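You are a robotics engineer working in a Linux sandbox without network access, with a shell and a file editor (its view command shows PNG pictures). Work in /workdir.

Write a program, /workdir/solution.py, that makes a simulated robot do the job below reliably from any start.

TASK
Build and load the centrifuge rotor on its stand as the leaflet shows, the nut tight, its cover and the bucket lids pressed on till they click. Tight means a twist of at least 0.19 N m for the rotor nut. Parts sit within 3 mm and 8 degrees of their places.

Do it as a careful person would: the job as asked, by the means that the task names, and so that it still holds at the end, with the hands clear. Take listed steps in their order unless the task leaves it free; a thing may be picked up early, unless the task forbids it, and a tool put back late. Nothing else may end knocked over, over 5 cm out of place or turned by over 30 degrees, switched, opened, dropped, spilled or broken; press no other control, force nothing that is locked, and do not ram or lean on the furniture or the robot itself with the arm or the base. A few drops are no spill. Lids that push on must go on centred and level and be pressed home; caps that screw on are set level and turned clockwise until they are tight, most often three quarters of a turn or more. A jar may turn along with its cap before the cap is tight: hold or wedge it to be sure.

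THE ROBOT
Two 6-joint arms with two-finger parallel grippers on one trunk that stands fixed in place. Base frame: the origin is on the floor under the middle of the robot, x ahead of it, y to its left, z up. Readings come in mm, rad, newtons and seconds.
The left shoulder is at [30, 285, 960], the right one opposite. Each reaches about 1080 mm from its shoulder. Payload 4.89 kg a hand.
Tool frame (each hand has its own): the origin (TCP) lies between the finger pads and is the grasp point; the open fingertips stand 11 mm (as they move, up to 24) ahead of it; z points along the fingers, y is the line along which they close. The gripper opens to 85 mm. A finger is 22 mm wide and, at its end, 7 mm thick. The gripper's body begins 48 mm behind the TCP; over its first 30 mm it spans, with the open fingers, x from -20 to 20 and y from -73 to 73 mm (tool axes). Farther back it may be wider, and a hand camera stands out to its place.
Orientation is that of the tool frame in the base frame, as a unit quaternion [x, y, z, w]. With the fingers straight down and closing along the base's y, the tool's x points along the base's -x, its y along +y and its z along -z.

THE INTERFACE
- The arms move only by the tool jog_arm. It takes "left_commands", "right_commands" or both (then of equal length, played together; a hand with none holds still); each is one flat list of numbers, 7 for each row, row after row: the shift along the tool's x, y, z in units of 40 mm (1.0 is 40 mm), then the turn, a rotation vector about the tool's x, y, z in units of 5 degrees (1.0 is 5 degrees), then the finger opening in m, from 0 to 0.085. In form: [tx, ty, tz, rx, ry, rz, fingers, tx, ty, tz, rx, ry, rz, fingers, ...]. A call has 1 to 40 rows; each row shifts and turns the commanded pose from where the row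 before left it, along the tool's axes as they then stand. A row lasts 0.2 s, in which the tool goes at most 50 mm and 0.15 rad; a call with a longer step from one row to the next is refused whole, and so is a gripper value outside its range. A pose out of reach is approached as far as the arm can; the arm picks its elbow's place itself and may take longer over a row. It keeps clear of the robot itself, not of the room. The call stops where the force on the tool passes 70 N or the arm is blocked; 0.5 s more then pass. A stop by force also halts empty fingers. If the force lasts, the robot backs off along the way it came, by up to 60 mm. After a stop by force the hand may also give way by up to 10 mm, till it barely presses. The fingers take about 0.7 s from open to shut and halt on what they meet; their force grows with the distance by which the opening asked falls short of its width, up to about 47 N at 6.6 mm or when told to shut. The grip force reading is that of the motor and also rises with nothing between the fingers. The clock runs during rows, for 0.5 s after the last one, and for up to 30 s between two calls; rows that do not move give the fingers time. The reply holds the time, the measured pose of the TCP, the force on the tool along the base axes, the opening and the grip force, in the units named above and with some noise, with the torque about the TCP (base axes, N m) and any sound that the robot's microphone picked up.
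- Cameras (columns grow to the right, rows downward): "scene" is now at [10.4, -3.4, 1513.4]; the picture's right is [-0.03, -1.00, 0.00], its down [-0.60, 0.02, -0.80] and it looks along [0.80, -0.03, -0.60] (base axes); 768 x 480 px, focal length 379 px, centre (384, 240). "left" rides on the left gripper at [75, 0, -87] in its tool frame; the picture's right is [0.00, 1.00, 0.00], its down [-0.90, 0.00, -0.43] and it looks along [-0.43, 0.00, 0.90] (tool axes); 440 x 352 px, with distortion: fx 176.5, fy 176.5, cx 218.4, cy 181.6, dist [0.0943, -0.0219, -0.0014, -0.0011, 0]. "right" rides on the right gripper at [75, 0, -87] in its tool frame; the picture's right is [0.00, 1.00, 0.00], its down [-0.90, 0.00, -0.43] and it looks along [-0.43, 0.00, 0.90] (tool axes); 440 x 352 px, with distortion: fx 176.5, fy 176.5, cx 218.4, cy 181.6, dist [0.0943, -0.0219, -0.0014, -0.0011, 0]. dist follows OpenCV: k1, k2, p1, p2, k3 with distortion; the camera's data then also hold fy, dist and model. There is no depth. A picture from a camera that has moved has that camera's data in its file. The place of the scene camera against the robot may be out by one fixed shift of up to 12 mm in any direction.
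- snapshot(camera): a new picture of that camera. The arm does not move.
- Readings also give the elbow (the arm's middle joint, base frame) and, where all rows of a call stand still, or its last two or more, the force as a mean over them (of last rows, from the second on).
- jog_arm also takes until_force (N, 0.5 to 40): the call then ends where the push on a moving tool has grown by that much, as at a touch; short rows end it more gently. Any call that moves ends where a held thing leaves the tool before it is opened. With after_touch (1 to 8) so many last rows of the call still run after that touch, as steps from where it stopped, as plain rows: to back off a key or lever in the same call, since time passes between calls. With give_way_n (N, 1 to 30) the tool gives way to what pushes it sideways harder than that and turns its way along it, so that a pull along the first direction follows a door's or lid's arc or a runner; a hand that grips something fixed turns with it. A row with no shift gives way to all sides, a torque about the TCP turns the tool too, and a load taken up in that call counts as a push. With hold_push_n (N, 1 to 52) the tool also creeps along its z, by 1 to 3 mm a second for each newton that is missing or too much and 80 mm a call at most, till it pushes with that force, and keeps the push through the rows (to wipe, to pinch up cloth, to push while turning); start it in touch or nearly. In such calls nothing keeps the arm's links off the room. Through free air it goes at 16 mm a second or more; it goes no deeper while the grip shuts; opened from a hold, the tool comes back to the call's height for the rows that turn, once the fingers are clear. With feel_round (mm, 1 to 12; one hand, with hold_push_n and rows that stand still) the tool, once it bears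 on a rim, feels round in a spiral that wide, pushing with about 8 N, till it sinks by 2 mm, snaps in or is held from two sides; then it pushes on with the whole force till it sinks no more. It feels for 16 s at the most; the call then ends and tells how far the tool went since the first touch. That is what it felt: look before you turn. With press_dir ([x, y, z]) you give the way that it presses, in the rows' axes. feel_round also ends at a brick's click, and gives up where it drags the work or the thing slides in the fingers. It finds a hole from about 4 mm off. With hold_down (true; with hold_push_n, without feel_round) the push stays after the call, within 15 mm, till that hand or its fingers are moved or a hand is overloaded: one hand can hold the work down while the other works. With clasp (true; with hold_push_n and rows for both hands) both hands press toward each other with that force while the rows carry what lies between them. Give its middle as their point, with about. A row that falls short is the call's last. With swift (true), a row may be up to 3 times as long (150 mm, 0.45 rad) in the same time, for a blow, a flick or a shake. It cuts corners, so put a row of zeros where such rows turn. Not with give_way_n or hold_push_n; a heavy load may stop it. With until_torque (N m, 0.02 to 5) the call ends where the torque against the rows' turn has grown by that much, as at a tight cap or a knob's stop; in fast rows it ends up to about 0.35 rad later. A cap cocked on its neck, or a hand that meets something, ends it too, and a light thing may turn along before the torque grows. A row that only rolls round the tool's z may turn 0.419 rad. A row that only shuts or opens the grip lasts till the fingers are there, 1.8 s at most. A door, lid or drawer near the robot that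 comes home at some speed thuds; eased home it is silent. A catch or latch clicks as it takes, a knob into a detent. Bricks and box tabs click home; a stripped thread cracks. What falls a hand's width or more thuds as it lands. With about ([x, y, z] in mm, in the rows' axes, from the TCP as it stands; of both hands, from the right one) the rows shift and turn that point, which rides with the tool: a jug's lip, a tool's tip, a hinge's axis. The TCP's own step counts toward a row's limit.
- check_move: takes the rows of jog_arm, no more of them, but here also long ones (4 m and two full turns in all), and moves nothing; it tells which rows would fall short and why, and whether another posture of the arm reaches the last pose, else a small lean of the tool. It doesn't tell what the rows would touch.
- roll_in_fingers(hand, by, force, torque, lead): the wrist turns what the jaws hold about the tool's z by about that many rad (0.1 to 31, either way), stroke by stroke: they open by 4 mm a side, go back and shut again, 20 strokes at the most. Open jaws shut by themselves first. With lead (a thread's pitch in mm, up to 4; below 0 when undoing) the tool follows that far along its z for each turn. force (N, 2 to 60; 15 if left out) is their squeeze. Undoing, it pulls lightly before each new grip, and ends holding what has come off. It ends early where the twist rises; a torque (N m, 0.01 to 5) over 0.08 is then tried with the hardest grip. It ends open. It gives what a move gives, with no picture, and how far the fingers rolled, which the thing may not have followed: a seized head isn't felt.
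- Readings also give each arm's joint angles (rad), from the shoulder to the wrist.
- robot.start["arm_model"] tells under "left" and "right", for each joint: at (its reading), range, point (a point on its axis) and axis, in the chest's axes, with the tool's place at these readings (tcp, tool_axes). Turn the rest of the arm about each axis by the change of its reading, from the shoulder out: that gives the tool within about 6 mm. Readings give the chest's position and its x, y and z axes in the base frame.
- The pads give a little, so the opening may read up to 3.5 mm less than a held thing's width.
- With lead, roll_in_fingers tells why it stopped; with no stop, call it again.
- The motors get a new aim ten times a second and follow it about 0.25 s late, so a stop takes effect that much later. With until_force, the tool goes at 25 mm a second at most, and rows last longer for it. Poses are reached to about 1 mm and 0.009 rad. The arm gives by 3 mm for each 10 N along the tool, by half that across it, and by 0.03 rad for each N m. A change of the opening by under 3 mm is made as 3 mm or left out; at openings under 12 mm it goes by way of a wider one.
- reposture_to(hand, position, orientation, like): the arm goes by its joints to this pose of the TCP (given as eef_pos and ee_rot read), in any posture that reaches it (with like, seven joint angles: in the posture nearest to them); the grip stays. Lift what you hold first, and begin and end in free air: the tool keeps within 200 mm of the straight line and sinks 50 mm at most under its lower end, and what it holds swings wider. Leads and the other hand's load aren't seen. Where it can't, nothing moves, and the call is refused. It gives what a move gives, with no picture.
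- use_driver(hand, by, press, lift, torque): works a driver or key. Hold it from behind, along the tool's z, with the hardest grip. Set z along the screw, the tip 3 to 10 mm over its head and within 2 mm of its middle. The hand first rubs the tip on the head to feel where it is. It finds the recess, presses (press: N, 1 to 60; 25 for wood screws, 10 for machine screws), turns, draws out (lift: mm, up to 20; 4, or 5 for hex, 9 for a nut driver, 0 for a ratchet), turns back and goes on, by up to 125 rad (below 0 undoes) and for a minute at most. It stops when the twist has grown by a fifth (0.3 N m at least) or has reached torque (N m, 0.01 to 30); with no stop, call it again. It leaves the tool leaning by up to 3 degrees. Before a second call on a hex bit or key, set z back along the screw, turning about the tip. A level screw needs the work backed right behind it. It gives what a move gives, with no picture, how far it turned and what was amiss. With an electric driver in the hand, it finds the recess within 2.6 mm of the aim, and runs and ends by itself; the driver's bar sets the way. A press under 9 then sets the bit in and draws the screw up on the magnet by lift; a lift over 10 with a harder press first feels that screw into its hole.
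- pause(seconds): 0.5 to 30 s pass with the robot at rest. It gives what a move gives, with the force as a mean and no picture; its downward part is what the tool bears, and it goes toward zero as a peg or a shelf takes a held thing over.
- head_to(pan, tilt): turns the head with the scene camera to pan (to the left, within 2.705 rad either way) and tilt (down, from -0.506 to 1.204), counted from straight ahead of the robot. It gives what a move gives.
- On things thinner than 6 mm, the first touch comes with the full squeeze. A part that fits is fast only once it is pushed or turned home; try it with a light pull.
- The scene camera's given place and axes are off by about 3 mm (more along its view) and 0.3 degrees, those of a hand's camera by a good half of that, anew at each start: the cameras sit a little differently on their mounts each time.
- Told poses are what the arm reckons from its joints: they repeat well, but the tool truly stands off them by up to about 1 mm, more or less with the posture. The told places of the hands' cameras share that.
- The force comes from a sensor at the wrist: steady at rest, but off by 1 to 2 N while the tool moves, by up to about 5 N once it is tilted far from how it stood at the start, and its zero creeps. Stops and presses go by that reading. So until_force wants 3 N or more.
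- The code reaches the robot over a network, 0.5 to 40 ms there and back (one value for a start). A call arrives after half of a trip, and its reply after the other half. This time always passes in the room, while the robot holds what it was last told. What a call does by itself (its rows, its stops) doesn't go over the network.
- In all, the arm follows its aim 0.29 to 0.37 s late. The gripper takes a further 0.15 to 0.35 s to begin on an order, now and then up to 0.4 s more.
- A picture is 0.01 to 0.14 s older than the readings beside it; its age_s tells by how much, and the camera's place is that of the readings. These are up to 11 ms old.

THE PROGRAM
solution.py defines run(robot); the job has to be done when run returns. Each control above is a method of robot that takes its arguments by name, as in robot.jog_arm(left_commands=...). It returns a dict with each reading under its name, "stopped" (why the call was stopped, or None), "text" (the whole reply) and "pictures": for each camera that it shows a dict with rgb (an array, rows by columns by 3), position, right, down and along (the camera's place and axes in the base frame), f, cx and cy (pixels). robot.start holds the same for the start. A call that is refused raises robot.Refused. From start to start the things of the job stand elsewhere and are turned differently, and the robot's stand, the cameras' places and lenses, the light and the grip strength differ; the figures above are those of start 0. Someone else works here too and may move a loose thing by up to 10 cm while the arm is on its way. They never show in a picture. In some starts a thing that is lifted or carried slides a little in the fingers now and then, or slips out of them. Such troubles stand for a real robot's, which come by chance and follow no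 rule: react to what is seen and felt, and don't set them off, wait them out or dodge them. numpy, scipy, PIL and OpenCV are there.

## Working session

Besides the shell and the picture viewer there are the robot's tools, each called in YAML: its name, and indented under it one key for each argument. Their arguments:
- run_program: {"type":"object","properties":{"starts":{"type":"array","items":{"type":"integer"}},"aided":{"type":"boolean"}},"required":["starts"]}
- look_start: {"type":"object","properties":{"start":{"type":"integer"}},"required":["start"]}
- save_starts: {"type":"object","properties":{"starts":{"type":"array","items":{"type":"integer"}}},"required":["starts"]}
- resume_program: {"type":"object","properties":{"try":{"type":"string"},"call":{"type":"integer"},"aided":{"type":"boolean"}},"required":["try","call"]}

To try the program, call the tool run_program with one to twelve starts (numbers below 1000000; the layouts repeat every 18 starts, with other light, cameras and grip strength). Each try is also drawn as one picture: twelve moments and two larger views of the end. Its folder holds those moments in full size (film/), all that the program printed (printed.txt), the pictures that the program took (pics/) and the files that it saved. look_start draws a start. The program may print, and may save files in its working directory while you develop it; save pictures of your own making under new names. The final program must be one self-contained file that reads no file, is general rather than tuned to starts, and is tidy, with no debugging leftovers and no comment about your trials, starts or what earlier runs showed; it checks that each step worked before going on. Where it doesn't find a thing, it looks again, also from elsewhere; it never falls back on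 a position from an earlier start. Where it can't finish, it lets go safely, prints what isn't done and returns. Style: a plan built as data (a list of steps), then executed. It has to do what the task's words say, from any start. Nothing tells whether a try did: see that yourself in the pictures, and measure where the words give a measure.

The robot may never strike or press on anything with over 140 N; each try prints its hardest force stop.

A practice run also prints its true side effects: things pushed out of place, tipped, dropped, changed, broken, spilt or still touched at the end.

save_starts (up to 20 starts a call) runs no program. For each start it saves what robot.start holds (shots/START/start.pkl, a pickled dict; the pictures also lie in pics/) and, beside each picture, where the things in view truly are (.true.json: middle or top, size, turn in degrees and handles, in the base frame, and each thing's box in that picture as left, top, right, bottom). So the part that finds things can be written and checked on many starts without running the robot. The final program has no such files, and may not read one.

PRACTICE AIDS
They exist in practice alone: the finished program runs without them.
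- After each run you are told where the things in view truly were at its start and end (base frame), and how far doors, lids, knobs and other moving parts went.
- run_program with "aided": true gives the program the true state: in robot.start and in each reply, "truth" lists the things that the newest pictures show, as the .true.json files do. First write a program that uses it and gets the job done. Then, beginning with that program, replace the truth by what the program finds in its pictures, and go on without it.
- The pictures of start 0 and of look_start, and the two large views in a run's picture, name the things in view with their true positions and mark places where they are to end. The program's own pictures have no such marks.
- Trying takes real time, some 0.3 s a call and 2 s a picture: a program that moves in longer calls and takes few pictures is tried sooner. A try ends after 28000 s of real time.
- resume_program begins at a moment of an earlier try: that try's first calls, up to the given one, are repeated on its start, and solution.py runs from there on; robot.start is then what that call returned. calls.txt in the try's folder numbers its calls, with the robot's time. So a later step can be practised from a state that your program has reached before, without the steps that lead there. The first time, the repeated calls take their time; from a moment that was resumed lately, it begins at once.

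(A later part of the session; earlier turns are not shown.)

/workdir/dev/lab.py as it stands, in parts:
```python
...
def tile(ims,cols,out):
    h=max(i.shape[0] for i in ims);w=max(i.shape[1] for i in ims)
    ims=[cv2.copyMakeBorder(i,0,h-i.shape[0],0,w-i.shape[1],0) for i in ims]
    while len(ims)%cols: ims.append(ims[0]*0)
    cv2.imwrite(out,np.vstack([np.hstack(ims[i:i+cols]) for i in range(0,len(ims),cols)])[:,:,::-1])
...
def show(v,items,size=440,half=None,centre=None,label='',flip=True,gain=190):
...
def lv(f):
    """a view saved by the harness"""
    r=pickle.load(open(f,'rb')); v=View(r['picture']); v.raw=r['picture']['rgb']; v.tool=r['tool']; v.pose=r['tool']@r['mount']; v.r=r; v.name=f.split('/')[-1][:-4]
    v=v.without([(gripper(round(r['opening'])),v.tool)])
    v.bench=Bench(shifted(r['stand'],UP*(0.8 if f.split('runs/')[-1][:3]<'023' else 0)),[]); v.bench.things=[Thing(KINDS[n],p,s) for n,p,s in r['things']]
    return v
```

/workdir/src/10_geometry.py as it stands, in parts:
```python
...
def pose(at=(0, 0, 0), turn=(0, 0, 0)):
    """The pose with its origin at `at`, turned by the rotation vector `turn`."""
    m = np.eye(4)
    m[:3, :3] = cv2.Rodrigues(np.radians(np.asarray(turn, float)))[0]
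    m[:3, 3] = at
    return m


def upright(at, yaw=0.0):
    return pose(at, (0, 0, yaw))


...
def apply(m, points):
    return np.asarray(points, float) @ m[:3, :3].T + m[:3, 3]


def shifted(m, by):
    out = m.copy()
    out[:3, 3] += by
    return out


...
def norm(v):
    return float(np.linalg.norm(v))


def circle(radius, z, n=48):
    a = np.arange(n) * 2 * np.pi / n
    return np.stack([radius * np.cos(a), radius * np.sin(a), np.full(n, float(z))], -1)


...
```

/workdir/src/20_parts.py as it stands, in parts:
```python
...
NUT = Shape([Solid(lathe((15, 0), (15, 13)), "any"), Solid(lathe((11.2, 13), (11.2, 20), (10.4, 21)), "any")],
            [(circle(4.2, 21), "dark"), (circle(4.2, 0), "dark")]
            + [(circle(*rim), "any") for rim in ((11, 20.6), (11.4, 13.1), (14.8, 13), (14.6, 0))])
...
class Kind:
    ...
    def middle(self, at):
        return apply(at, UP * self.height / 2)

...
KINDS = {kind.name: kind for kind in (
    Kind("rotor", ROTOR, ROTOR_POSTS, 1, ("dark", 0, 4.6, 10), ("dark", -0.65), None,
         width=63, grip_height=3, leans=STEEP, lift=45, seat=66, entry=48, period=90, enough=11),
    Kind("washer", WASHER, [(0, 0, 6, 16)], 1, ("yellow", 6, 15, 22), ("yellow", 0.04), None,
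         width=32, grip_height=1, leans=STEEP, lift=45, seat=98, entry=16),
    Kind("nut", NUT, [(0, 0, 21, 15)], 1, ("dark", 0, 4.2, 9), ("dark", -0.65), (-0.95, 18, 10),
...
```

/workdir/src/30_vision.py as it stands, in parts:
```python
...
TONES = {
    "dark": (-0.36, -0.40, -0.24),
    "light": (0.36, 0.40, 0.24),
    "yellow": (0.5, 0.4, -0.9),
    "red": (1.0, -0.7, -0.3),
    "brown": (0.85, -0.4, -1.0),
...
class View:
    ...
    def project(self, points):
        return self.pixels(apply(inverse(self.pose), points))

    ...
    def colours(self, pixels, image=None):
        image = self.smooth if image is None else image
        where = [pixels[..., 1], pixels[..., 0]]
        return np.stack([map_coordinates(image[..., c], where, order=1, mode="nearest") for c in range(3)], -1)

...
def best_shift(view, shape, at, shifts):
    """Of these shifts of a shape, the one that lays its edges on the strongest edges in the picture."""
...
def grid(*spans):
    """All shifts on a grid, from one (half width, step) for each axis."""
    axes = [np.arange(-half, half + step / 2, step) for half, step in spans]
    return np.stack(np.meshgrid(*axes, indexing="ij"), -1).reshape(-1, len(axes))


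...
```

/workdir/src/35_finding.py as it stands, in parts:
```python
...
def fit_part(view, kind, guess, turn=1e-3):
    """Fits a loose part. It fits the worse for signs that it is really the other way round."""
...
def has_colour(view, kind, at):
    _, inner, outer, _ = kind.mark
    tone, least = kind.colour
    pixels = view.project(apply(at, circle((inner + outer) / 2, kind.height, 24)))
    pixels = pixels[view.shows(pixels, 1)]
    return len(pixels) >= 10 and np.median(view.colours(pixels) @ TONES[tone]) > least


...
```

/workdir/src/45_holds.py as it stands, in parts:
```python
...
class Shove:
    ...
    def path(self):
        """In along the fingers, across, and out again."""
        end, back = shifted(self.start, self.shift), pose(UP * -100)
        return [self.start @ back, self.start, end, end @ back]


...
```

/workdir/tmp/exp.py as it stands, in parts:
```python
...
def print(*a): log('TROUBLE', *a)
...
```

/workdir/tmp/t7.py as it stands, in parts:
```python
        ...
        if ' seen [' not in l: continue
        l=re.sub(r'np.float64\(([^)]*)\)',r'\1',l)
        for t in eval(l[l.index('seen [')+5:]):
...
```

run_program:
  starts: [48,49,50,51,52,53,54,55,56,57,58,59]
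  aided: true

```text
start 48: the program ran to its end; ended at 1071 s after 441 calls; force stops 0; side effects: none; picture: runs/041_start48/film.png
truly, at the start (base frame, mm): centrifuge rotor middle [692.0, 266.0, 916.0], turned -66.0 degrees; clamp washer middle [684.0, 123.0, 903.0], turned -81.0 degrees; rotor bucket middle [862.0, -138.0, 939.0], turned -77.0 degrees; tube sleeve middle [695.0, -149.0, 923.0], turned -101.0 degrees; crude oil tube middle [870.0, 445.0, 956.0], turned -96.0 degrees; rotor bucket middle [953.0, -192.0, 939.0], turned -108.0 degrees; tube sleeve middle [769.0, -190.0, 923.0], turned -116.0 degrees; crude oil tube middle [864.0, 389.0, 956.0], turned -96.0 degrees; rotor bucket middle [932.0, -280.0, 939.0], turned -122.0 degrees; tube sleeve middle [850.0, -271.0, 923.0], turned -78.0 degrees; crude oil tube middle [858.0, 334.0, 956.0], turned -96.0 degrees; rotor bucket middle [911.0, -411.0, 939.0], turned -122.0 degrees; tube sleeve middle [819.0, -343.0, 923.0], turned -112.0 degrees; crude oil tube middle [852.0, 278.0, 956.0], turned -96.0 degrees; rotor nut middle [628.0, 48.0, 910.0], turned -60.0 degrees; nut cover middle [693.0, 34.0, 906.0], turned -70.0 degrees
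truly, at the end (base frame, mm): centrifuge rotor middle [820.0, 50.0, 982.0], turned -90.0 degrees; clamp washer middle [820.0, 50.0, 1001.0], turned -83.0 degrees; rotor bucket middle [886.0, 50.0, 961.0], turned 0.0 degrees; crude oil tube middle [752.0, 50.0, 979.0], turned -127.0 degrees; rotor bucket middle [820.0, 116.0, 961.0], turned -91.0 degrees; crude oil tube middle [820.0, -17.0, 979.0], turned -168.0 degrees; rotor bucket middle [753.0, 50.0, 961.0], turned 180.0 degrees; tube sleeve middle [821.0, -16.0, 985.0], turned -57.0 degrees; rotor bucket middle [820.0, -16.0, 961.0], turned -89.0 degrees; tube sleeve middle [753.0, 50.0, 985.0], turned -82.0 degrees; rotor nut middle [820.0, 50.0, 1015.0], turned -50.0 degrees; nut cover middle [820.0, 50.0, 1025.0], turned -63.0 degrees; bucket lid middle [820.0, 116.0, 1014.0], turned -117.0 degrees; bucket lid middle [886.0, 50.0, 1014.0], turned -48.0 degrees; bucket lid middle [820.0, -16.0, 1014.0], turned -63.0 degrees; bucket lid middle [753.0, 50.0, 1014.0], turned -98.0 degrees
[441 1071s] END

start 49: the program ran to its end; ended at 1076 s after 420 calls; force stops 0; side effects: none; picture: runs/041_start49/film.png
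truly, at the start (base frame, mm): centrifuge rotor middle [693.0, 269.0, 916.0], turned -103.0 degrees; clamp washer middle [690.0, 41.0, 903.0], turned -94.0 degrees; rotor bucket middle [878.0, -121.0, 939.0], turned -46.0 degrees; tube sleeve middle [752.0, -125.0, 923.0], turned -114.0 degrees; crude oil tube middle [873.0, 395.0, 956.0], turned -68.0 degrees; rotor bucket middle [844.0, -205.0, 939.0], turned -104.0 degrees; tube sleeve middle [740.0, -229.0, 923.0], turned -100.0 degrees; crude oil tube middle [894.0, 343.0, 956.0], turned -68.0 degrees; rotor bucket middle [840.0, -275.0, 939.0], turned -89.0 degrees; tube sleeve middle [738.0, -315.0, 923.0], turned -104.0 degrees; crude oil tube middle [916.0, 291.0, 956.0], turned -68.0 degrees; rotor bucket middle [872.0, -399.0, 939.0], turned -101.0 degrees; tube sleeve middle [762.0, -425.0, 923.0], turned -74.0 degrees; crude oil tube middle [937.0, 240.0, 956.0], turned -68.0 degrees; rotor nut middle [727.0, -56.0, 910.0], turned -121.0 degrees; nut cover middle [659.0, -43.0, 906.0], turned -95.0 degrees
truly, at the end (base frame, mm): centrifuge rotor middle [820.0, 50.0, 982.0], turned -90.0 degrees; clamp washer middle [820.0, 50.0, 1001.0], turned -103.0 degrees; rotor bucket middle [886.0, 50.0, 961.0], turned 0.0 degrees; crude oil tube middle [754.0, 51.0, 979.0], turned -97.0 degrees; rotor bucket middle [819.0, 117.0, 961.0], turned -90.0 degrees; rotor bucket middle [819.0, -16.0, 961.0], turned -91.0 degrees; tube sleeve middle [819.0, -16.0, 985.0], turned -85.0 degrees; crude oil tube middle [818.0, -16.0, 979.0], turned -87.0 degrees; rotor bucket middle [755.0, 51.0, 961.0], turned 0.0 degrees; tube sleeve middle [754.0, 51.0, 985.0], turned -46.0 degrees; rotor nut middle [820.0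, 50.0, 1015.0], turned -51.0 degrees; nut cover middle [820.0, 50.0, 1025.0], turned -125.0 degrees; bucket lid middle [819.0, 117.0, 1014.0], turned -79.0 degrees; bucket lid middle [886.0, 50.0, 1014.0], turned -67.0 degrees; bucket lid middle [819.0, -16.0, 1014.0], turned -110.0 degrees; bucket lid middle [755.0, 51.0, 1014.0], turned -106.0 degrees
[420 1076s] END

start 50: the program ran to its end; ended at 1062 s after 423 calls; force stops 0; side effects: none; picture: runs/041_start50/film.png
truly, at the start (base frame, mm): centrifuge rotor middle [672.0, 288.0, 916.0], turned -88.0 degrees; clamp washer middle [596.0, 62.0, 903.0], turned -90.0 degrees; rotor bucket middle [873.0, -114.0, 939.0], turned -57.0 degrees; tube sleeve middle [684.0, -73.0, 923.0], turned -84.0 degrees; crude oil tube middle [855.0, 395.0, 956.0], turned -69.0 degrees; rotor bucket middle [973.0, -183.0, 939.0], turned -126.0 degrees; tube sleeve middle [763.0, -88.0, 923.0], turned -100.0 degrees; crude oil tube middle [875.0, 343.0, 956.0], turned -69.0 degrees; rotor bucket middle [932.0, -267.0, 939.0], turned -80.0 degrees; tube sleeve middle [770.0, -305.0, 923.0], turned -90.0 degrees; crude oil tube middle [895.0, 290.0, 956.0], turned -69.0 degrees; rotor bucket middle [843.0, -262.0, 939.0], turned -111.0 degrees; tube sleeve middle [869.0, -403.0, 923.0], turned -111.0 degrees; crude oil tube middle [914.0, 238.0, 956.0], turned -69.0 degrees; rotor nut middle [731.0, 163.0, 910.0], turned -83.0 degrees; nut cover middle [648.0, -16.0, 906.0], turned -61.0 degrees
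truly, at the end (base frame, mm): centrifuge rotor middle [820.0, 50.0, 982.0], turned -89.0 degrees; clamp washer middle [820.0, 50.0, 1001.0], turned -89.0 degrees; rotor bucket middle [887.0, 51.0, 961.0], turned 1.0 degrees; crude oil tube middle [754.0, 50.0, 979.0], turned -99.0 degrees; rotor bucket middle [820.0, 115.0, 961.0], turned -90.0 degrees; crude oil tube middle [820.0, -15.0, 979.0], turned -79.0 degrees; rotor bucket middle [754.0, 50.0, 961.0], turned 1.0 degrees; tube sleeve middle [820.0, -15.0, 985.0], turned -68.0 degrees; rotor bucket middle [821.0, -15.0, 961.0], turned -89.0 degrees; tube sleeve middle [754.0, 50.0, 985.0], turned -78.0 degrees; rotor nut middle [820.0, 50.0, 1015.0], turned -84.0 degrees; nut cover middle [820.0, 50.0, 1025.0], turned -50.0 degrees; bucket lid middle [820.0, 115.0, 1014.0], turned -83.0 degrees; bucket lid middle [887.0, 51.0, 1014.0], turned -62.0 degrees; bucket lid middle [821.0, -15.0, 1014.0], turned -102.0 degrees; bucket lid middle [754.0, 50.0, 1014.0], turned -44.0 degrees
[423 1062s] END

start 51: the program ran to its end; ended at 1062 s after 434 calls; force stops 0; side effects: none; picture: runs/041_start51/film.png
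truly, at the start (base frame, mm): centrifuge rotor middle [705.0, 310.0, 916.0], turned -91.0 degrees; clamp washer middle [613.0, 159.0, 903.0], turned -102.0 degrees; rotor bucket middle [894.0, -114.0, 939.0], turned -67.0 degrees; tube sleeve middle [800.0, -87.0, 923.0], turned -68.0 degrees; crude oil tube middle [856.0, 458.0, 956.0], turned -85.0 degrees; rotor bucket middle [841.0, -206.0, 939.0], turned -104.0 degrees; tube sleeve middle [720.0, -212.0, 923.0], turned -94.0 degrees; crude oil tube middle [860.0, 402.0, 956.0], turned -85.0 degrees; rotor bucket middle [878.0, -293.0, 939.0], turned -117.0 degrees; tube sleeve middle [760.0, -279.0, 923.0], turned -93.0 degrees; crude oil tube middle [864.0, 346.0, 956.0], turned -85.0 degrees; rotor bucket middle [958.0, -385.0, 939.0], turned -87.0 degrees; tube sleeve middle [758.0, -411.0, 923.0], turned -57.0 degrees; crude oil tube middle [869.0, 291.0, 956.0], turned -85.0 degrees; rotor nut middle [670.0, 56.0, 910.0], turned -82.0 degrees; nut cover middle [597.0, -13.0, 906.0], turned -100.0 degrees
truly, at the end (base frame, mm): centrifuge rotor middle [820.0, 50.0, 982.0], turned -90.0 degrees; clamp washer middle [820.0, 50.0, 1001.0], turned -97.0 degrees; rotor bucket middle [886.0, 50.0, 961.0], turned 0.0 degrees; rotor bucket middle [820.0, -16.0, 961.0], turned -90.0 degrees; crude oil tube middle [753.0, 51.0, 979.0], turned -116.0 degrees; rotor bucket middle [821.0, 116.0, 961.0], turned -90.0 degrees; rotor bucket middle [753.0, 51.0, 961.0], turned 0.0 degrees; tube sleeve middle [753.0, 51.0, 985.0], turned -18.0 degrees; rotor nut middle [820.0, 50.0, 1015.0], turned -81.0 degrees; nut cover middle [820.0, 50.0, 1025.0], turned -80.0 degrees; bucket lid middle [886.0, 50.0, 1014.0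], turned -67.0 degrees; bucket lid middle [820.0, -16.0, 1014.0], turned -96.0 degrees; bucket lid middle [821.0, 116.0, 1014.0], turned -104.0 degrees; bucket lid middle [753.0, 51.0, 1014.0], turned -54.0 degrees
[434 1062s] END

start 52: the program ran to its end; ended at 1088 s after 434 calls; force stops 0; side effects: none; picture: runs/041_start52/film.png
truly, at the start (base frame, mm): centrifuge rotor middle [740.0, 271.0, 916.0], turned -83.0 degrees; clamp washer middle [654.0, 72.0, 903.0], turned -85.0 degrees; rotor bucket middle [860.0, -139.0, 939.0], turned -120.0 degrees; tube sleeve middle [781.0, -83.0, 923.0], turned -85.0 degrees; crude oil tube middle [886.0, 365.0, 956.0], turned -79.0 degrees; rotor bucket middle [951.0, -201.0, 939.0], turned -82.0 degrees; tube sleeve middle [757.0, -203.0, 923.0], turned -74.0 degrees; crude oil tube middle [897.0, 310.0, 956.0], turned -79.0 degrees; rotor bucket middle [883.0, -291.0, 939.0], turned -81.0 degrees; tube sleeve middle [747.0, -272.0, 923.0], turned -114.0 degrees; crude oil tube middle [907.0, 255.0, 956.0], turned -79.0 degrees; rotor bucket middle [978.0, -315.0, 939.0], turned -125.0 degrees; tube sleeve middle [767.0, -366.0, 923.0], turned -107.0 degrees; crude oil tube middle [918.0, 200.0, 956.0], turned -79.0 degrees; rotor nut middle [684.0, -1.0, 910.0], turned -111.0 degrees; nut cover middle [610.0, -64.0, 906.0], turned -94.0 degrees
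truly, at the end (base frame, mm): centrifuge rotor middle [820.0, 50.0, 982.0], turned -90.0 degrees; clamp washer middle [820.0, 50.0, 1001.0], turned -96.0 degrees; rotor bucket middle [886.0, 51.0, 961.0], turned -180.0 degrees; crude oil tube middle [822.0, -17.0, 979.0], turned -107.0 degrees; rotor bucket middle [753.0, 50.0, 961.0], turned 0.0 degrees; tube sleeve middle [821.0, -17.0, 985.0], turned -65.0 degrees; rotor bucket middle [821.0, -16.0, 961.0], turned -90.0 degrees; tube sleeve middle [753.0, 51.0, 985.0], turned -90.0 degrees; rotor bucket middle [819.0, 117.0, 961.0], turned -90.0 degrees; crude oil tube middle [753.0, 51.0, 979.0], turned -90.0 degrees; rotor nut middle [820.0, 50.0, 1015.0], turned -95.0 degrees; nut cover middle [820.0, 50.0, 1025.0], turned -84.0 degrees; bucket lid middle [886.0, 51.0, 1014.0], turned -51.0 degrees; bucket lid middle [819.0, 117.0, 1014.0], turned -87.0 degrees; bucket lid middle [821.0, -16.0, 1014.0], turned -41.0 degrees; bucket lid middle [753.0, 50.0, 1014.0], turned -71.0 degrees
[434 1088s] END

start 53: the program ran to its end; ended at 1102 s after 423 calls; force stops 0; side effects: none; picture: runs/041_start53/film.png
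truly, at the start (base frame, mm): centrifuge rotor middle [676.0, 283.0, 916.0], turned -87.0 degrees; clamp washer middle [610.0, 138.0, 903.0], turned -95.0 degrees; rotor bucket middle [850.0, -126.0, 939.0], turned -110.0 degrees; tube sleeve middle [688.0, -34.0, 923.0], turned -85.0 degrees; crude oil tube middle [941.0, 393.0, 956.0], turned -108.0 degrees; rotor bucket middle [904.0, -223.0, 939.0], turned -85.0 degrees; tube sleeve middle [712.0, -236.0, 923.0], turned -95.0 degrees; crude oil tube middle [924.0, 340.0, 956.0], turned -108.0 degrees; rotor bucket middle [899.0, -295.0, 939.0], turned -99.0 degrees; tube sleeve middle [800.0, -235.0, 923.0], turned -96.0 degrees; crude oil tube middle [907.0, 286.0, 956.0], turned -108.0 degrees; rotor bucket middle [852.0, -375.0, 939.0], turned -59.0 degrees; tube sleeve middle [693.0, -394.0, 923.0], turned -89.0 degrees; crude oil tube middle [889.0, 233.0, 956.0], turned -108.0 degrees; rotor nut middle [692.0, 85.0, 910.0], turned -77.0 degrees; nut cover middle [628.0, 42.0, 906.0], turned -107.0 degrees
truly, at the end (base frame, mm): centrifuge rotor middle [820.0, 50.0, 982.0], turned -90.0 degrees; clamp washer middle [820.0, 50.0, 1001.0], turned -97.0 degrees; rotor bucket middle [820.0, 116.0, 961.0], turned -90.0 degrees; crude oil tube middle [752.0, 50.0, 979.0], turned -138.0 degrees; rotor bucket middle [819.0, -17.0, 961.0], turned -90.0 degrees; crude oil tube middle [818.0, -17.0, 979.0], turned -167.0 degrees; rotor bucket middle [753.0, 50.0, 961.0], turned 0.0 degrees; tube sleeve middle [819.0, -17.0, 985.0], turned -74.0 degrees; rotor bucket middle [886.0, 49.0, 961.0], turned -1.0 degrees; tube sleeve middle [753.0, 50.0, 985.0], turned -26.0 degrees; rotor nut middle [820.0,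 50.0, 1015.0], turned -71.0 degrees; nut cover middle [820.0, 50.0, 1025.0], turned -107.0 degrees; bucket lid middle [820.0, 116.0, 1014.0], turned -63.0 degrees; bucket lid middle [886.0, 49.0, 1014.0], turned -59.0 degrees; bucket lid middle [753.0, 50.0, 1014.0], turned -76.0 degrees; bucket lid middle [819.0, -17.0, 1014.0], turned -97.0 degrees
[27 77s] TROUBLE rotor: the rotor is not where it was
[423 1102s] END

start 54: the program ran to its end; ended at 1090 s after 439 calls; force stops 0; side effects: none; picture: runs/041_start54/film.png
truly, at the start (base frame, mm): centrifuge rotor middle [693.0, 324.0, 916.0], turned -81.0 degrees; clamp washer middle [697.0, 80.0, 903.0], turned -97.0 degrees; rotor bucket middle [967.0, -128.0, 939.0], turned -112.0 degrees; tube sleeve middle [868.0, -181.0, 923.0], turned -119.0 degrees; crude oil tube middle [854.0, 449.0, 956.0], turned -67.0 degrees; rotor bucket middle [977.0, -231.0, 939.0], turned -100.0 degrees; tube sleeve middle [789.0, -131.0, 923.0], turned -98.0 degrees; crude oil tube middle [876.0, 397.0, 956.0], turned -67.0 degrees; rotor bucket middle [931.0, -310.0, 939.0], turned -95.0 degrees; tube sleeve middle [823.0, -263.0, 923.0], turned -91.0 degrees; crude oil tube middle [898.0, 346.0, 956.0], turned -67.0 degrees; rotor bucket middle [847.0, -429.0, 939.0], turned -113.0 degrees; tube sleeve middle [746.0, -260.0, 923.0], turned -100.0 degrees; crude oil tube middle [920.0, 295.0, 956.0], turned -67.0 degrees; rotor nut middle [736.0, 168.0, 910.0], turned -83.0 degrees; nut cover middle [717.0, -48.0, 906.0], turned -66.0 degrees
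truly, at the end (base frame, mm): centrifuge rotor middle [820.0, 50.0, 982.0], turned -90.0 degrees; clamp washer middle [820.0, 50.0, 1001.0], turned -97.0 degrees; rotor bucket middle [820.0, 116.0, 961.0], turned -90.0 degrees; rotor bucket middle [755.0, 51.0, 961.0], turned 0.0 degrees; crude oil tube middle [819.0, -15.0, 979.0], turned -75.0 degrees; rotor bucket middle [886.0, 51.0, 961.0], turned 0.0 degrees; tube sleeve middle [819.0, -15.0, 985.0], turned -72.0 degrees; crude oil tube middle [819.0, 115.0, 979.0], turned -66.0 degrees; rotor bucket middle [819.0, -16.0, 961.0], turned -90.0 degrees; tube sleeve middle [820.0, 115.0, 985.0], turned -65.0 degrees; rotor nut middle [820.0, 50.0, 1015.0], turned -87.0 degrees; nut cover middle [820.0, 50.0, 1025.0], turned -106.0 degrees; bucket lid middle [886.0, 51.0, 1014.0], turned -74.0 degrees; bucket lid middle [820.0, 116.0, 1014.0], turned -129.0 degrees; bucket lid middle [819.0, -16.0, 1014.0], turned -48.0 degrees; bucket lid middle [755.0, 51.0, 1014.0], turned -76.0 degrees
[83 339s] TROUBLE cover: the cover is not where it was
[439 1090s] END

start 55: the program ran to its end; ended at 1118 s after 432 calls; force stops 0; side effects: none; picture: runs/041_start55/film.png
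truly, at the start (base frame, mm): centrifuge rotor middle [665.0, 289.0, 916.0], turned -86.0 degrees; clamp washer middle [606.0, 89.0, 903.0], turned -59.0 degrees; rotor bucket middle [880.0, -78.0, 939.0], turned -86.0 degrees; tube sleeve middle [822.0, -144.0, 923.0], turned -68.0 degrees; crude oil tube middle [847.0, 357.0, 956.0], turned -73.0 degrees; rotor bucket middle [877.0, -214.0, 939.0], turned -91.0 degrees; tube sleeve middle [791.0, -206.0, 923.0], turned -90.0 degrees; crude oil tube middle [863.0, 303.0, 956.0], turned -73.0 degrees; rotor bucket middle [973.0, -292.0, 939.0], turned -92.0 degrees; tube sleeve middle [825.0, -284.0, 923.0], turned -83.0 degrees; crude oil tube middle [879.0, 250.0, 956.0], turned -73.0 degrees; rotor bucket middle [929.0, -365.0, 939.0], turned -101.0 degrees; tube sleeve middle [827.0, -428.0, 923.0], turned -93.0 degrees; crude oil tube middle [896.0, 196.0, 956.0], turned -73.0 degrees; rotor nut middle [696.0, 68.0, 910.0], turned -68.0 degrees; nut cover middle [583.0, 10.0, 906.0], turned -92.0 degrees
truly, at the end (base frame, mm): centrifuge rotor middle [820.0, 50.0, 982.0], turned -91.0 degrees; clamp washer middle [820.0, 50.0, 1001.0], turned -52.0 degrees; rotor bucket middle [822.0, 117.0, 961.0], turned -91.0 degrees; crude oil tube middle [754.0, 53.0, 979.0], turned -102.0 degrees; rotor bucket middle [886.0, 49.0, 961.0], turned -2.0 degrees; rotor bucket middle [755.0, 52.0, 961.0], turned -1.0 degrees; tube sleeve middle [818.0, -15.0, 985.0], turned -57.0 degrees; rotor bucket middle [818.0, -15.0, 961.0], turned -91.0 degrees; tube sleeve middle [754.0, 53.0, 985.0], turned -66.0 degrees; crude oil tube middle [817.0, -15.0, 979.0], turned -79.0 degrees; rotor nut middle [820.0, 50.0,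 1015.0], turned 154.0 degrees; nut cover middle [820.0, 50.0, 1025.0], turned -81.0 degrees; bucket lid middle [886.0, 49.0, 1014.0], turned -40.0 degrees; bucket lid middle [822.0, 117.0, 1014.0], turned -87.0 degrees; bucket lid middle [818.0, -15.0, 1014.0], turned -53.0 degrees; bucket lid middle [755.0, 52.0, 1014.0], turned -89.0 degrees
[271 758s] TROUBLE tube for fork 1: it has slipped out of the fingers
[432 1118s] END

start 56: the program ran to its end; ended at 1140 s after 435 calls; force stops 0; side effects: none; picture: runs/041_start56/film.png
truly, at the start (base frame, mm): centrifuge rotor middle [691.0, 295.0, 916.0], turned -85.0 degrees; clamp washer middle [755.0, 165.0, 903.0], turned -90.0 degrees; rotor bucket middle [928.0, -133.0, 939.0], turned -121.0 degrees; tube sleeve middle [827.0, -141.0, 923.0], turned -84.0 degrees; crude oil tube middle [862.0, 414.0, 956.0], turned -79.0 degrees; rotor bucket middle [854.0, -237.0, 939.0], turned -89.0 degrees; tube sleeve middle [766.0, -184.0, 923.0], turned -93.0 degrees; crude oil tube middle [872.0, 359.0, 956.0], turned -79.0 degrees; rotor bucket middle [977.0, -269.0, 939.0], turned -98.0 degrees; tube sleeve middle [706.0, -313.0, 923.0], turned -111.0 degrees; crude oil tube middle [883.0, 304.0, 956.0], turned -79.0 degrees; rotor bucket middle [860.0, -342.0, 939.0], turned -122.0 degrees; tube sleeve middle [728.0, -413.0, 923.0], turned -103.0 degrees; crude oil tube middle [893.0, 249.0, 956.0], turned -79.0 degrees; rotor nut middle [594.0, 56.0, 910.0], turned -110.0 degrees; nut cover middle [621.0, -84.0, 906.0], turned -89.0 degrees
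truly, at the end (base frame, mm): centrifuge rotor middle [820.0, 50.0, 982.0], turned -91.0 degrees; clamp washer middle [820.0, 50.0, 1001.0], turned -43.0 degrees; rotor bucket middle [886.0, 49.0, 961.0], turned 179.0 degrees; crude oil tube middle [756.0, 50.0, 979.0], turned -111.0 degrees; rotor bucket middle [818.0, -16.0, 961.0], turned -91.0 degrees; crude oil tube middle [817.0, -16.0, 979.0], turned -80.0 degrees; rotor bucket middle [755.0, 50.0, 961.0], turned -1.0 degrees; tube sleeve middle [817.0, -17.0, 985.0], turned -93.0 degrees; rotor bucket middle [822.0, 117.0, 961.0], turned -91.0 degrees; tube sleeve middle [755.0, 50.0, 985.0], turned -67.0 degrees; rotor nut middle [820.0, 50.0, 1015.0], turned -108.0 degrees; nut cover middle [820.0, 50.0, 1025.0], turned -80.0 degrees; bucket lid middle [886.0, 49.0, 1014.0], turned -78.0 degrees; bucket lid middle [822.0, 116.0, 1014.0], turned -79.0 degrees; bucket lid middle [818.0, -16.0, 1014.0], turned -112.0 degrees; bucket lid middle [755.0, 50.0, 1014.0], turned -95.0 degrees
[45 117s] TROUBLE washer: the washer is not where it was
[279 782s] TROUBLE tube for fork 1: it has slipped out of the fingers
[435 1140s] END

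start 57: the program ran to its end; ended at 1077 s after 424 calls; force stops 0; side effects: none; picture: runs/041_start57/film.png
truly, at the start (base frame, mm): centrifuge rotor middle [710.0, 344.0, 916.0], turned -73.0 degrees; clamp washer middle [686.0, 159.0, 903.0], turned -124.0 degrees; rotor bucket middle [858.0, -100.0, 939.0], turned -106.0 degrees; tube sleeve middle [760.0, -139.0, 923.0], turned -99.0 degrees; crude oil tube middle [864.0, 390.0, 956.0], turned -64.0 degrees; rotor bucket middle [962.0, -198.0, 939.0], turned -69.0 degrees; tube sleeve middle [773.0, -226.0, 923.0], turned -94.0 degrees; crude oil tube middle [888.0, 339.0, 956.0], turned -64.0 degrees; rotor bucket middle [858.0, -215.0, 939.0], turned -107.0 degrees; tube sleeve middle [841.0, -300.0, 923.0], turned -63.0 degrees; crude oil tube middle [913.0, 289.0, 956.0], turned -64.0 degrees; rotor bucket middle [951.0, -410.0, 939.0], turned -122.0 degrees; tube sleeve middle [721.0, -417.0, 923.0], turned -101.0 degrees; crude oil tube middle [937.0, 238.0, 957.0], turned -64.0 degrees; rotor nut middle [647.0, 67.0, 910.0], turned -72.0 degrees; nut cover middle [661.0, -24.0, 906.0], turned -83.0 degrees
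truly, at the end (base frame, mm): centrifuge rotor middle [820.0, 50.0, 982.0], turned -90.0 degrees; clamp washer middle [820.0, 50.0, 1001.0], turned -135.0 degrees; rotor bucket middle [886.0, 49.0, 961.0], turned 179.0 degrees; crude oil tube middle [753.0, 51.0, 979.0], turned -94.0 degrees; rotor bucket middle [754.0, 51.0, 961.0], turned 0.0 degrees; tube sleeve middle [753.0, 51.0, 985.0], turned -85.0 degrees; rotor bucket middle [820.0, 116.0, 961.0], turned -91.0 degrees; crude oil tube middle [818.0, -16.0, 979.0], turned -85.0 degrees; rotor bucket middle [819.0, -16.0, 961.0], turned -91.0 degrees; tube sleeve middle [818.0, -16.0, 985.0], turned -70.0 degrees; rotor nut middle [820.0, 50.0, 1015.0], turned -72.0 degrees; nut cover middle [820.0, 50.0, 1025.0], turned -63.0 degrees; bucket lid middle [886.0, 49.0, 1014.0], turned -91.0 degrees; bucket lid middle [820.0, 116.0, 1014.0], turned -66.0 degrees; bucket lid middle [819.0, -16.0, 1014.0], turned -54.0 degrees; bucket lid middle [754.0, 51.0, 1014.0], turned -66.0 degrees
[424 1077s] END

start 58: the program ran to its end; ended at 1403 s after 464 calls; force stops 0; side effects: none; picture: runs/041_start58/film.png
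truly, at the start (base frame, mm): centrifuge rotor middle [717.0, 297.0, 916.0], turned -92.0 degrees; clamp washer middle [745.0, 175.0, 903.0], turned -118.0 degrees; rotor bucket middle [865.0, -116.0, 939.0], turned -62.0 degrees; tube sleeve middle [780.0, -128.0, 923.0], turned -84.0 degrees; crude oil tube middle [941.0, 349.0, 956.0], turned -116.0 degrees; rotor bucket middle [883.0, -205.0, 939.0], turned -88.0 degrees; tube sleeve middle [773.0, -228.0, 923.0], turned -57.0 degrees; crude oil tube middle [917.0, 299.0, 956.0], turned -116.0 degrees; rotor bucket middle [884.0, -290.0, 939.0], turned -90.0 degrees; tube sleeve middle [771.0, -299.0, 923.0], turned -103.0 degrees; crude oil tube middle [893.0, 248.0, 956.0], turned -116.0 degrees; rotor bucket middle [892.0, -425.0, 939.0], turned -93.0 degrees; tube sleeve middle [796.0, -374.0, 923.0], turned -111.0 degrees; crude oil tube middle [869.0, 198.0, 956.0], turned -116.0 degrees; rotor nut middle [638.0, 45.0, 910.0], turned -111.0 degrees; nut cover middle [703.0, 51.0, 906.0], turned -77.0 degrees
truly, at the end (base frame, mm): centrifuge rotor middle [820.0, 50.0, 982.0], turned -90.0 degrees; clamp washer middle [820.0, 50.0, 1001.0], turned -120.0 degrees; rotor bucket middle [886.0, 50.0, 961.0], turned 0.0 degrees; crude oil tube middle [818.0, -16.0, 979.0], turned -166.0 degrees; rotor bucket middle [820.0, 116.0, 961.0], turned -91.0 degrees; crude oil tube middle [755.0, 51.0, 979.0], turned -136.0 degrees; rotor bucket middle [819.0, -16.0, 961.0], turned -91.0 degrees; tube sleeve middle [819.0, -16.0, 985.0], turned -84.0 degrees; rotor bucket middle [755.0, 51.0, 961.0], turned 0.0 degrees; tube sleeve middle [755.0, 51.0, 985.0], turned -79.0 degrees; rotor nut middle [820.0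, 50.0, 1015.0], turned 177.0 degrees; nut cover middle [820.0, 50.0, 1025.0], turned -97.0 degrees; bucket lid middle [886.0, 50.0, 1014.0], turned -80.0 degrees; bucket lid middle [820.0, 116.0, 1014.0], turned -109.0 degrees; bucket lid middle [819.0, -16.0, 1014.0], turned -63.0 degrees; bucket lid middle [755.0, 51.0, 1014.0], turned -89.0 degrees
[60 139s] TROUBLE nut: the nut is not where it was
[68 199s] TROUBLE nut: the nut is not where it was
[78 270s] TROUBLE nut: the nut is not where it was
[92 361s] TROUBLE nut: the nut is not as it was
[94 374s] TROUBLE nut: the nut is not where it was
[101 424s] TROUBLE nut: the nut is not where it was
[464 1403s] END

start 59: the program ran to its end; ended at 1111 s after 443 calls; force stops 0; side effects: none; picture: runs/041_start59/film.png
truly, at the start (base frame, mm): centrifuge rotor middle [692.0, 346.0, 916.0], turned -95.0 degrees; clamp washer middle [596.0, 53.0, 903.0], turned -58.0 degrees; rotor bucket middle [894.0, -113.0, 939.0], turned -107.0 degrees; tube sleeve middle [761.0, -115.0, 923.0], turned -55.0 degrees; crude oil tube middle [901.0, 452.0, 956.0], turned -112.0 degrees; rotor bucket middle [859.0, -224.0, 939.0], turned -102.0 degrees; tube sleeve middle [750.0, -224.0, 923.0], turned -105.0 degrees; crude oil tube middle [881.0, 399.0, 956.0], turned -112.0 degrees; rotor bucket middle [963.0, -206.0, 939.0], turned -117.0 degrees; tube sleeve middle [760.0, -300.0, 923.0], turned -77.0 degrees; crude oil tube middle [860.0, 347.0, 956.0], turned -112.0 degrees; rotor bucket middle [969.0, -393.0, 939.0], turned -94.0 degrees; tube sleeve middle [766.0, -394.0, 923.0], turned -122.0 degrees; crude oil tube middle [840.0, 295.0, 956.0], turned -112.0 degrees; rotor nut middle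 [672.0, 179.0, 910.0], turned -62.0 degrees; nut cover middle [628.0, -41.0, 906.0], turned -58.0 degrees
truly, at the end (base frame, mm): centrifuge rotor middle [820.0, 50.0, 982.0], turned -89.0 degrees; clamp washer middle [820.0, 50.0, 1001.0], turned -50.0 degrees; rotor bucket middle [886.0, 52.0, 961.0], turned -179.0 degrees; crude oil tube middle [752.0, 49.0, 979.0], turned -142.0 degrees; rotor bucket middle [820.0, -16.0, 961.0], turned -89.0 degrees; tube sleeve middle [820.0, -16.0, 985.0], turned -93.0 degrees; crude oil tube middle [819.0, -16.0, 979.0], turned -174.0 degrees; rotor bucket middle [819.0, 116.0, 961.0], turned -89.0 degrees; rotor bucket middle [753.0, 49.0, 961.0], turned 1.0 degrees; tube sleeve middle [753.0, 49.0, 985.0], turned -89.0 degrees; rotor nut middle [820.0, 50.0, 1015.0], turned -71.0 degrees; nut cover middle [820.0, 50.0, 1025.0], turned -54.0 degrees; bucket lid middle [819.0, 116.0, 1014.0], turned -62.0 degrees; bucket lid middle [886.0, 52.0, 1014.0], turned -60.0 degrees; bucket lid middle [820.0, -16.0, 1014.0], turned -116.0 degrees; bucket lid middle [753.0, 49.0, 1014.0], turned -88.0 degrees
[79 334s] TROUBLE cover: the cover is not where it was
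[443 1111s] END
```

```bash
cd /workdir && awk -F'[][ ]' '$2>=56 && $2<=116' runs/041_start58/log.txt | grep -v 'jog_arm . [0-9]* {} .*| *$\|  look \| grip \| sight ' | sed 's/np.float64//g; s/ T \[[^]]*\]//' | python3 -c "
import sys,re
for l in sys.stdin:
    if ' seen ' in l:
        L=[t for t in eval(l[l.index('seen [')+5:]) if t[0] in('nut','cover')]
        print(l[:l.index('seen')],'seen',[(t[0],t[1],t[2],t[3],t[4],t[5][:22]) for t in L])
    else: print(l[:200].rstrip())
"
```

```text
[58 135s]  RESULT washer None [([820.0, 50.0], [998.0, 1004.0], -119.0, 0)]
[58 135s] STEP 2 nut None
[58 135s]  choose left nut at [638.  45. 911.] tilt 0: h-30 l0 -> [ 821.   50. 1004.] tilt 0 h-30 l0 merit 33.0
[60 139s]   seen []
[60 139s] TROUBLE nut: the nut is not where it was
[62 143s]   seen [('nut', [756.6, 82.9], 90, 0.62, 2.6, '[-118.64  -37.91  -92.'), ('cover', [703.6, 50.0], 0, 0.92, 4.6, '[-0.63  1.05 -0.  ] dy')]
[64 160s]   seen [('cover', [703.6, 50.0], 0, 0.92, 4.6, '[-0.63  1.05 -0.  ] dy'), ('nut', [1036.1, 8.4], 90, 0.5, 1.2, '[-398.08   36.58   -4.')]
[66 176s]   seen [('nut', [640.8, 48.5], 121, 0.88, 4.5, '[-2.8  -3.53 -4.4 ] dy')]
[66 176s]  SURVEY [('u', [757.0, 83.0], 90, 0.62, 2.6), ('u', [1036.0, 8.0], 90, 0.5, 1.2), ('l', [641.0, 49.0], 121, 0.88, 4.5)] missing False
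[66 176s]  choose right nut at [641.  49. 914.] tilt 121: h62 l11 -> [653.  92. 915.] tilt 90 h45 l20 merit 31.7
[68 199s]   seen [('cover', [703.6, 50.0], 0, 0.92, 4.6, '[-0.63  1.05 -0.  ] dy')]
[68 199s] TROUBLE nut: the nut is not where it was
[70 206s]   seen [('nut', [702.3, 52.9], 121, 0.54, 1.7, '[-64.27  -7.92  -4.37]')]
[72 223s]   seen [('cover', [703.6, 50.0], 0, 0.92, 4.6, '[-0.63  1.05 -0.  ] dy'), ('nut', [957.8, 359.2], 121, 0.55, 2.1, '[-319.78 -314.16   -4.')]
[74 240s]   seen [('nut', [640.9, 49.8], 121, 0.89, 4.7, '[-2.91 -4.76 -4.36] dy')]
[74 240s]  SURVEY [('u', [702.0, 53.0], 121, 0.54, 1.7), ('u', [958.0, 359.0], 121, 0.55, 2.1), ('l', [641.0, 50.0], 121, 0.89, 4.7)] missing False
[74 240s]  choose right nut at [641.  50. 914.] tilt 121: h61 l11 -> [653.  92. 915.] tilt 90 h45 l20 merit 31.9
[76 263s]   seen [('cover', [703.6, 50.0], 0, 0.92, 4.6, '[-0.63  1.05 -0.  ] dy'), ('nut', [638.5, 44.5], 0, 0.61, 3.5, '[-0.54  0.47 -0.36] dy')]
[78 270s]   seen [('cover', [703.6, 50.0], 0, 0.92, 4.6, '[-0.63  1.05 -0.  ] dy')]
[78 270s] TROUBLE nut: the nut is not where it was
[80 280s]   seen [('nut', [756.5, 60.4], 121, 0.55, 1.8, '[-118.55  -15.4   -92.'), ('cover', [703.6, 50.0], 0, 0.92, 4.6, '[-0.63  1.05 -0.  ] dy')]
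[82 297s]   seen [('cover', [703.6, 50.0], 0, 0.92, 4.6, '[-0.63  1.05 -0.  ] dy'), ('nut', [820.8, 108.4], 180, 0.51, 1.9, '[-182.82  -63.44  -88.')]
[84 313s]   seen [('nut', [640.8, 49.5], 121, 0.89, 4.6, '[-2.78 -4.5  -4.4 ] dy')]
[84 313s]  SURVEY [('u', [757.0, 60.0], 121, 0.55, 1.8), ('u', [821.0, 108.0], 180, 0.51, 1.9), ('l', [641.0, 50.0], 121, 0.89, 4.6)] missing False
[84 313s]  choose right nut at [641.  50. 914.] tilt 121: h61 l11 -> [653.  92. 915.] tilt 90 h45 l20 merit 31.9
[86 335s]   seen [('cover', [703.6, 50.0], 0, 0.92, 4.6, '[-0.63  1.05 -0.  ] dy'), ('nut', [638.4, 49.9], 180, 0.53, 2.1, '[-0.36 -4.91 -0.47] dy')]
[88 342s]   seen [('cover', [703.8, 49.9], 0, 0.92, 3.9, '[-0.8   1.06 -0.21] dy'), ('nut', [638.1, 44.4], 0, 0.64, 3.9, '[-0.15  0.59 -0.35] dy')]
[90 349s]   seen [('cover', [703.6, 49.5], 0, 0.92, 4.0, '[-0.62  1.49 -0.24] dy'), ('nut', [636.7, 56.0], 121, 0.5, 1.5, '[  1.27 -10.99  -4.43]')]
[90 349s]  studied loose [637.  56. 914.] 121 0.50 true-est [  1.27 -10.99  -4.43] dyaw 0.0 tilt 0
[90 349s]  choose left nut at [637.  56. 914.] tilt 121: h-92 l11 -> [654. -28. 915.] tilt 90 h-45 l20 merit 27.8
[92 361s]   seen [('cover', [703.2, 49.9], 0, 0.92, 4.1, '[-0.2   1.06 -0.2 ] dy'), ('nut', [639.4, 57.3], 121, 0.52, 1.8, '[ -1.42 -12.3   -4.4 ]')]
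[92 361s] TROUBLE nut: the nut is not as it was
[92 361s]  choose right nut at [639.  57. 914.] tilt 121: h75 l31 -> [639.  77. 915.] tilt 90 h45 l0 merit 27.4
[94 374s]   seen [('cover', [703.2, 49.9], 0, 0.92, 4.1, '[-0.2   1.06 -0.2 ] dy')]
[94 374s] TROUBLE nut: the nut is not where it was
[96 380s]   seen [('nut', [702.5, 52.1], 121, 0.57, 2.0, '[-64.46  -7.14  -4.37]')]
[98 397s]   seen [('cover', [703.3, 49.5], 0, 1.0, 3.7, '[-0.33  1.51 -0.39] dy'), ('nut', [1029.7, -6.3], 90, 0.78, 2.7, '[-391.74   51.32   -4.')]
[98 397s]  SURVEY [('u', [702.0, 52.0], 121, 0.57, 2.0), ('l', [1030.0, -6.0], 90, 0.78, 2.7)] missing False
[98 397s]  choose None
[101 424s]   seen []
[101 424s] TROUBLE nut: the nut is not where it was
[103 432s]   seen [('nut', [638.2, 45.0], 0, 0.87, 5.3, '[-0.2  -0.05 -0.41] dy'), ('cover', [703.3, 49.5], 0, 1.0, 3.7, '[-0.33  1.51 -0.39] dy')]
[103 432s]  SURVEY [('l', [638.0, 45.0], 0, 0.87, 5.3)] missing False
[103 432s]  choose left nut at [638.  45. 910.] tilt 0: h-50 l0 -> [ 821.   50. 1004.] tilt 0 h-30 l0 merit 29.4
[106 460s]   seen [('nut', [638.2, 45.1], 0, 0.54, 2.5, '[-0.23 -0.14 -0.43] dy')]
[108 466s]     jog_arm l 11 {'until_force': 8} [638.   44.7 925.9] F [ 0.3  0.  -0.2] o 46.40 |
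```

```bash
cd /workdir && cat > tmp/t8.py <<'E'
import sys; sys.path.insert(0,'/workdir/dev')
from lab import *
K=KINDS['nut']; ims=[]
for c in (60,66,68,76,78,103):
    v=lv('/workdir/runs/041_start58/v%04d.pkl'%c); at=upright([638.2,45,v.bench.stand[2,3]])
    guess = shifted(at, best_shift(v, NUT, at, grid((5, 1), (5, 1), (0, 1)))[0])
    s=fit_part(v,K,guess); s2=fit_part(v,K,at)
    px=v.project(apply(at, circle(2.1, 21, 24)))
    print(c,s.pose[:3,3],round(s.support,2),s.count,round(s2.support,2),'col',np.median(v.colours(px)@TONES['dark']),has_colour(v,K,at))
    ims.append(show(v,[(NUT,s2.pose)],size=220,label=str(c),gain=170)); ims.append(show(v,[],size=220,centre=v.project(K.middle(at)),half=26*176/norm(v.eye-at[:3,3]),gain=170))
tile(ims,6,'/workdir/tmp/a.png')
E
python3 tmp/t8.py
```

```text
60 [638.26  44.98 899.96] 0.44 170 0.44 col -0.35696566283702846 True
66 [637.44  42.97 899.92] 0.78 79 0.78 col -0.44443514943122864 True
68 [638.13  44.84 899.87] 0.55 179 0.55 col -0.34313607156276704 True
76 [638.54  44.53 899.86] 0.61 177 0.61 col -0.3425579905509949 True
78 [637.94  45.08 899.87] 0.42 163 0.42 col -0.33246414363384247 True
103 [638.2   45.04 899.91] 0.87 106 0.87 col -0.19399822384119034 True
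```

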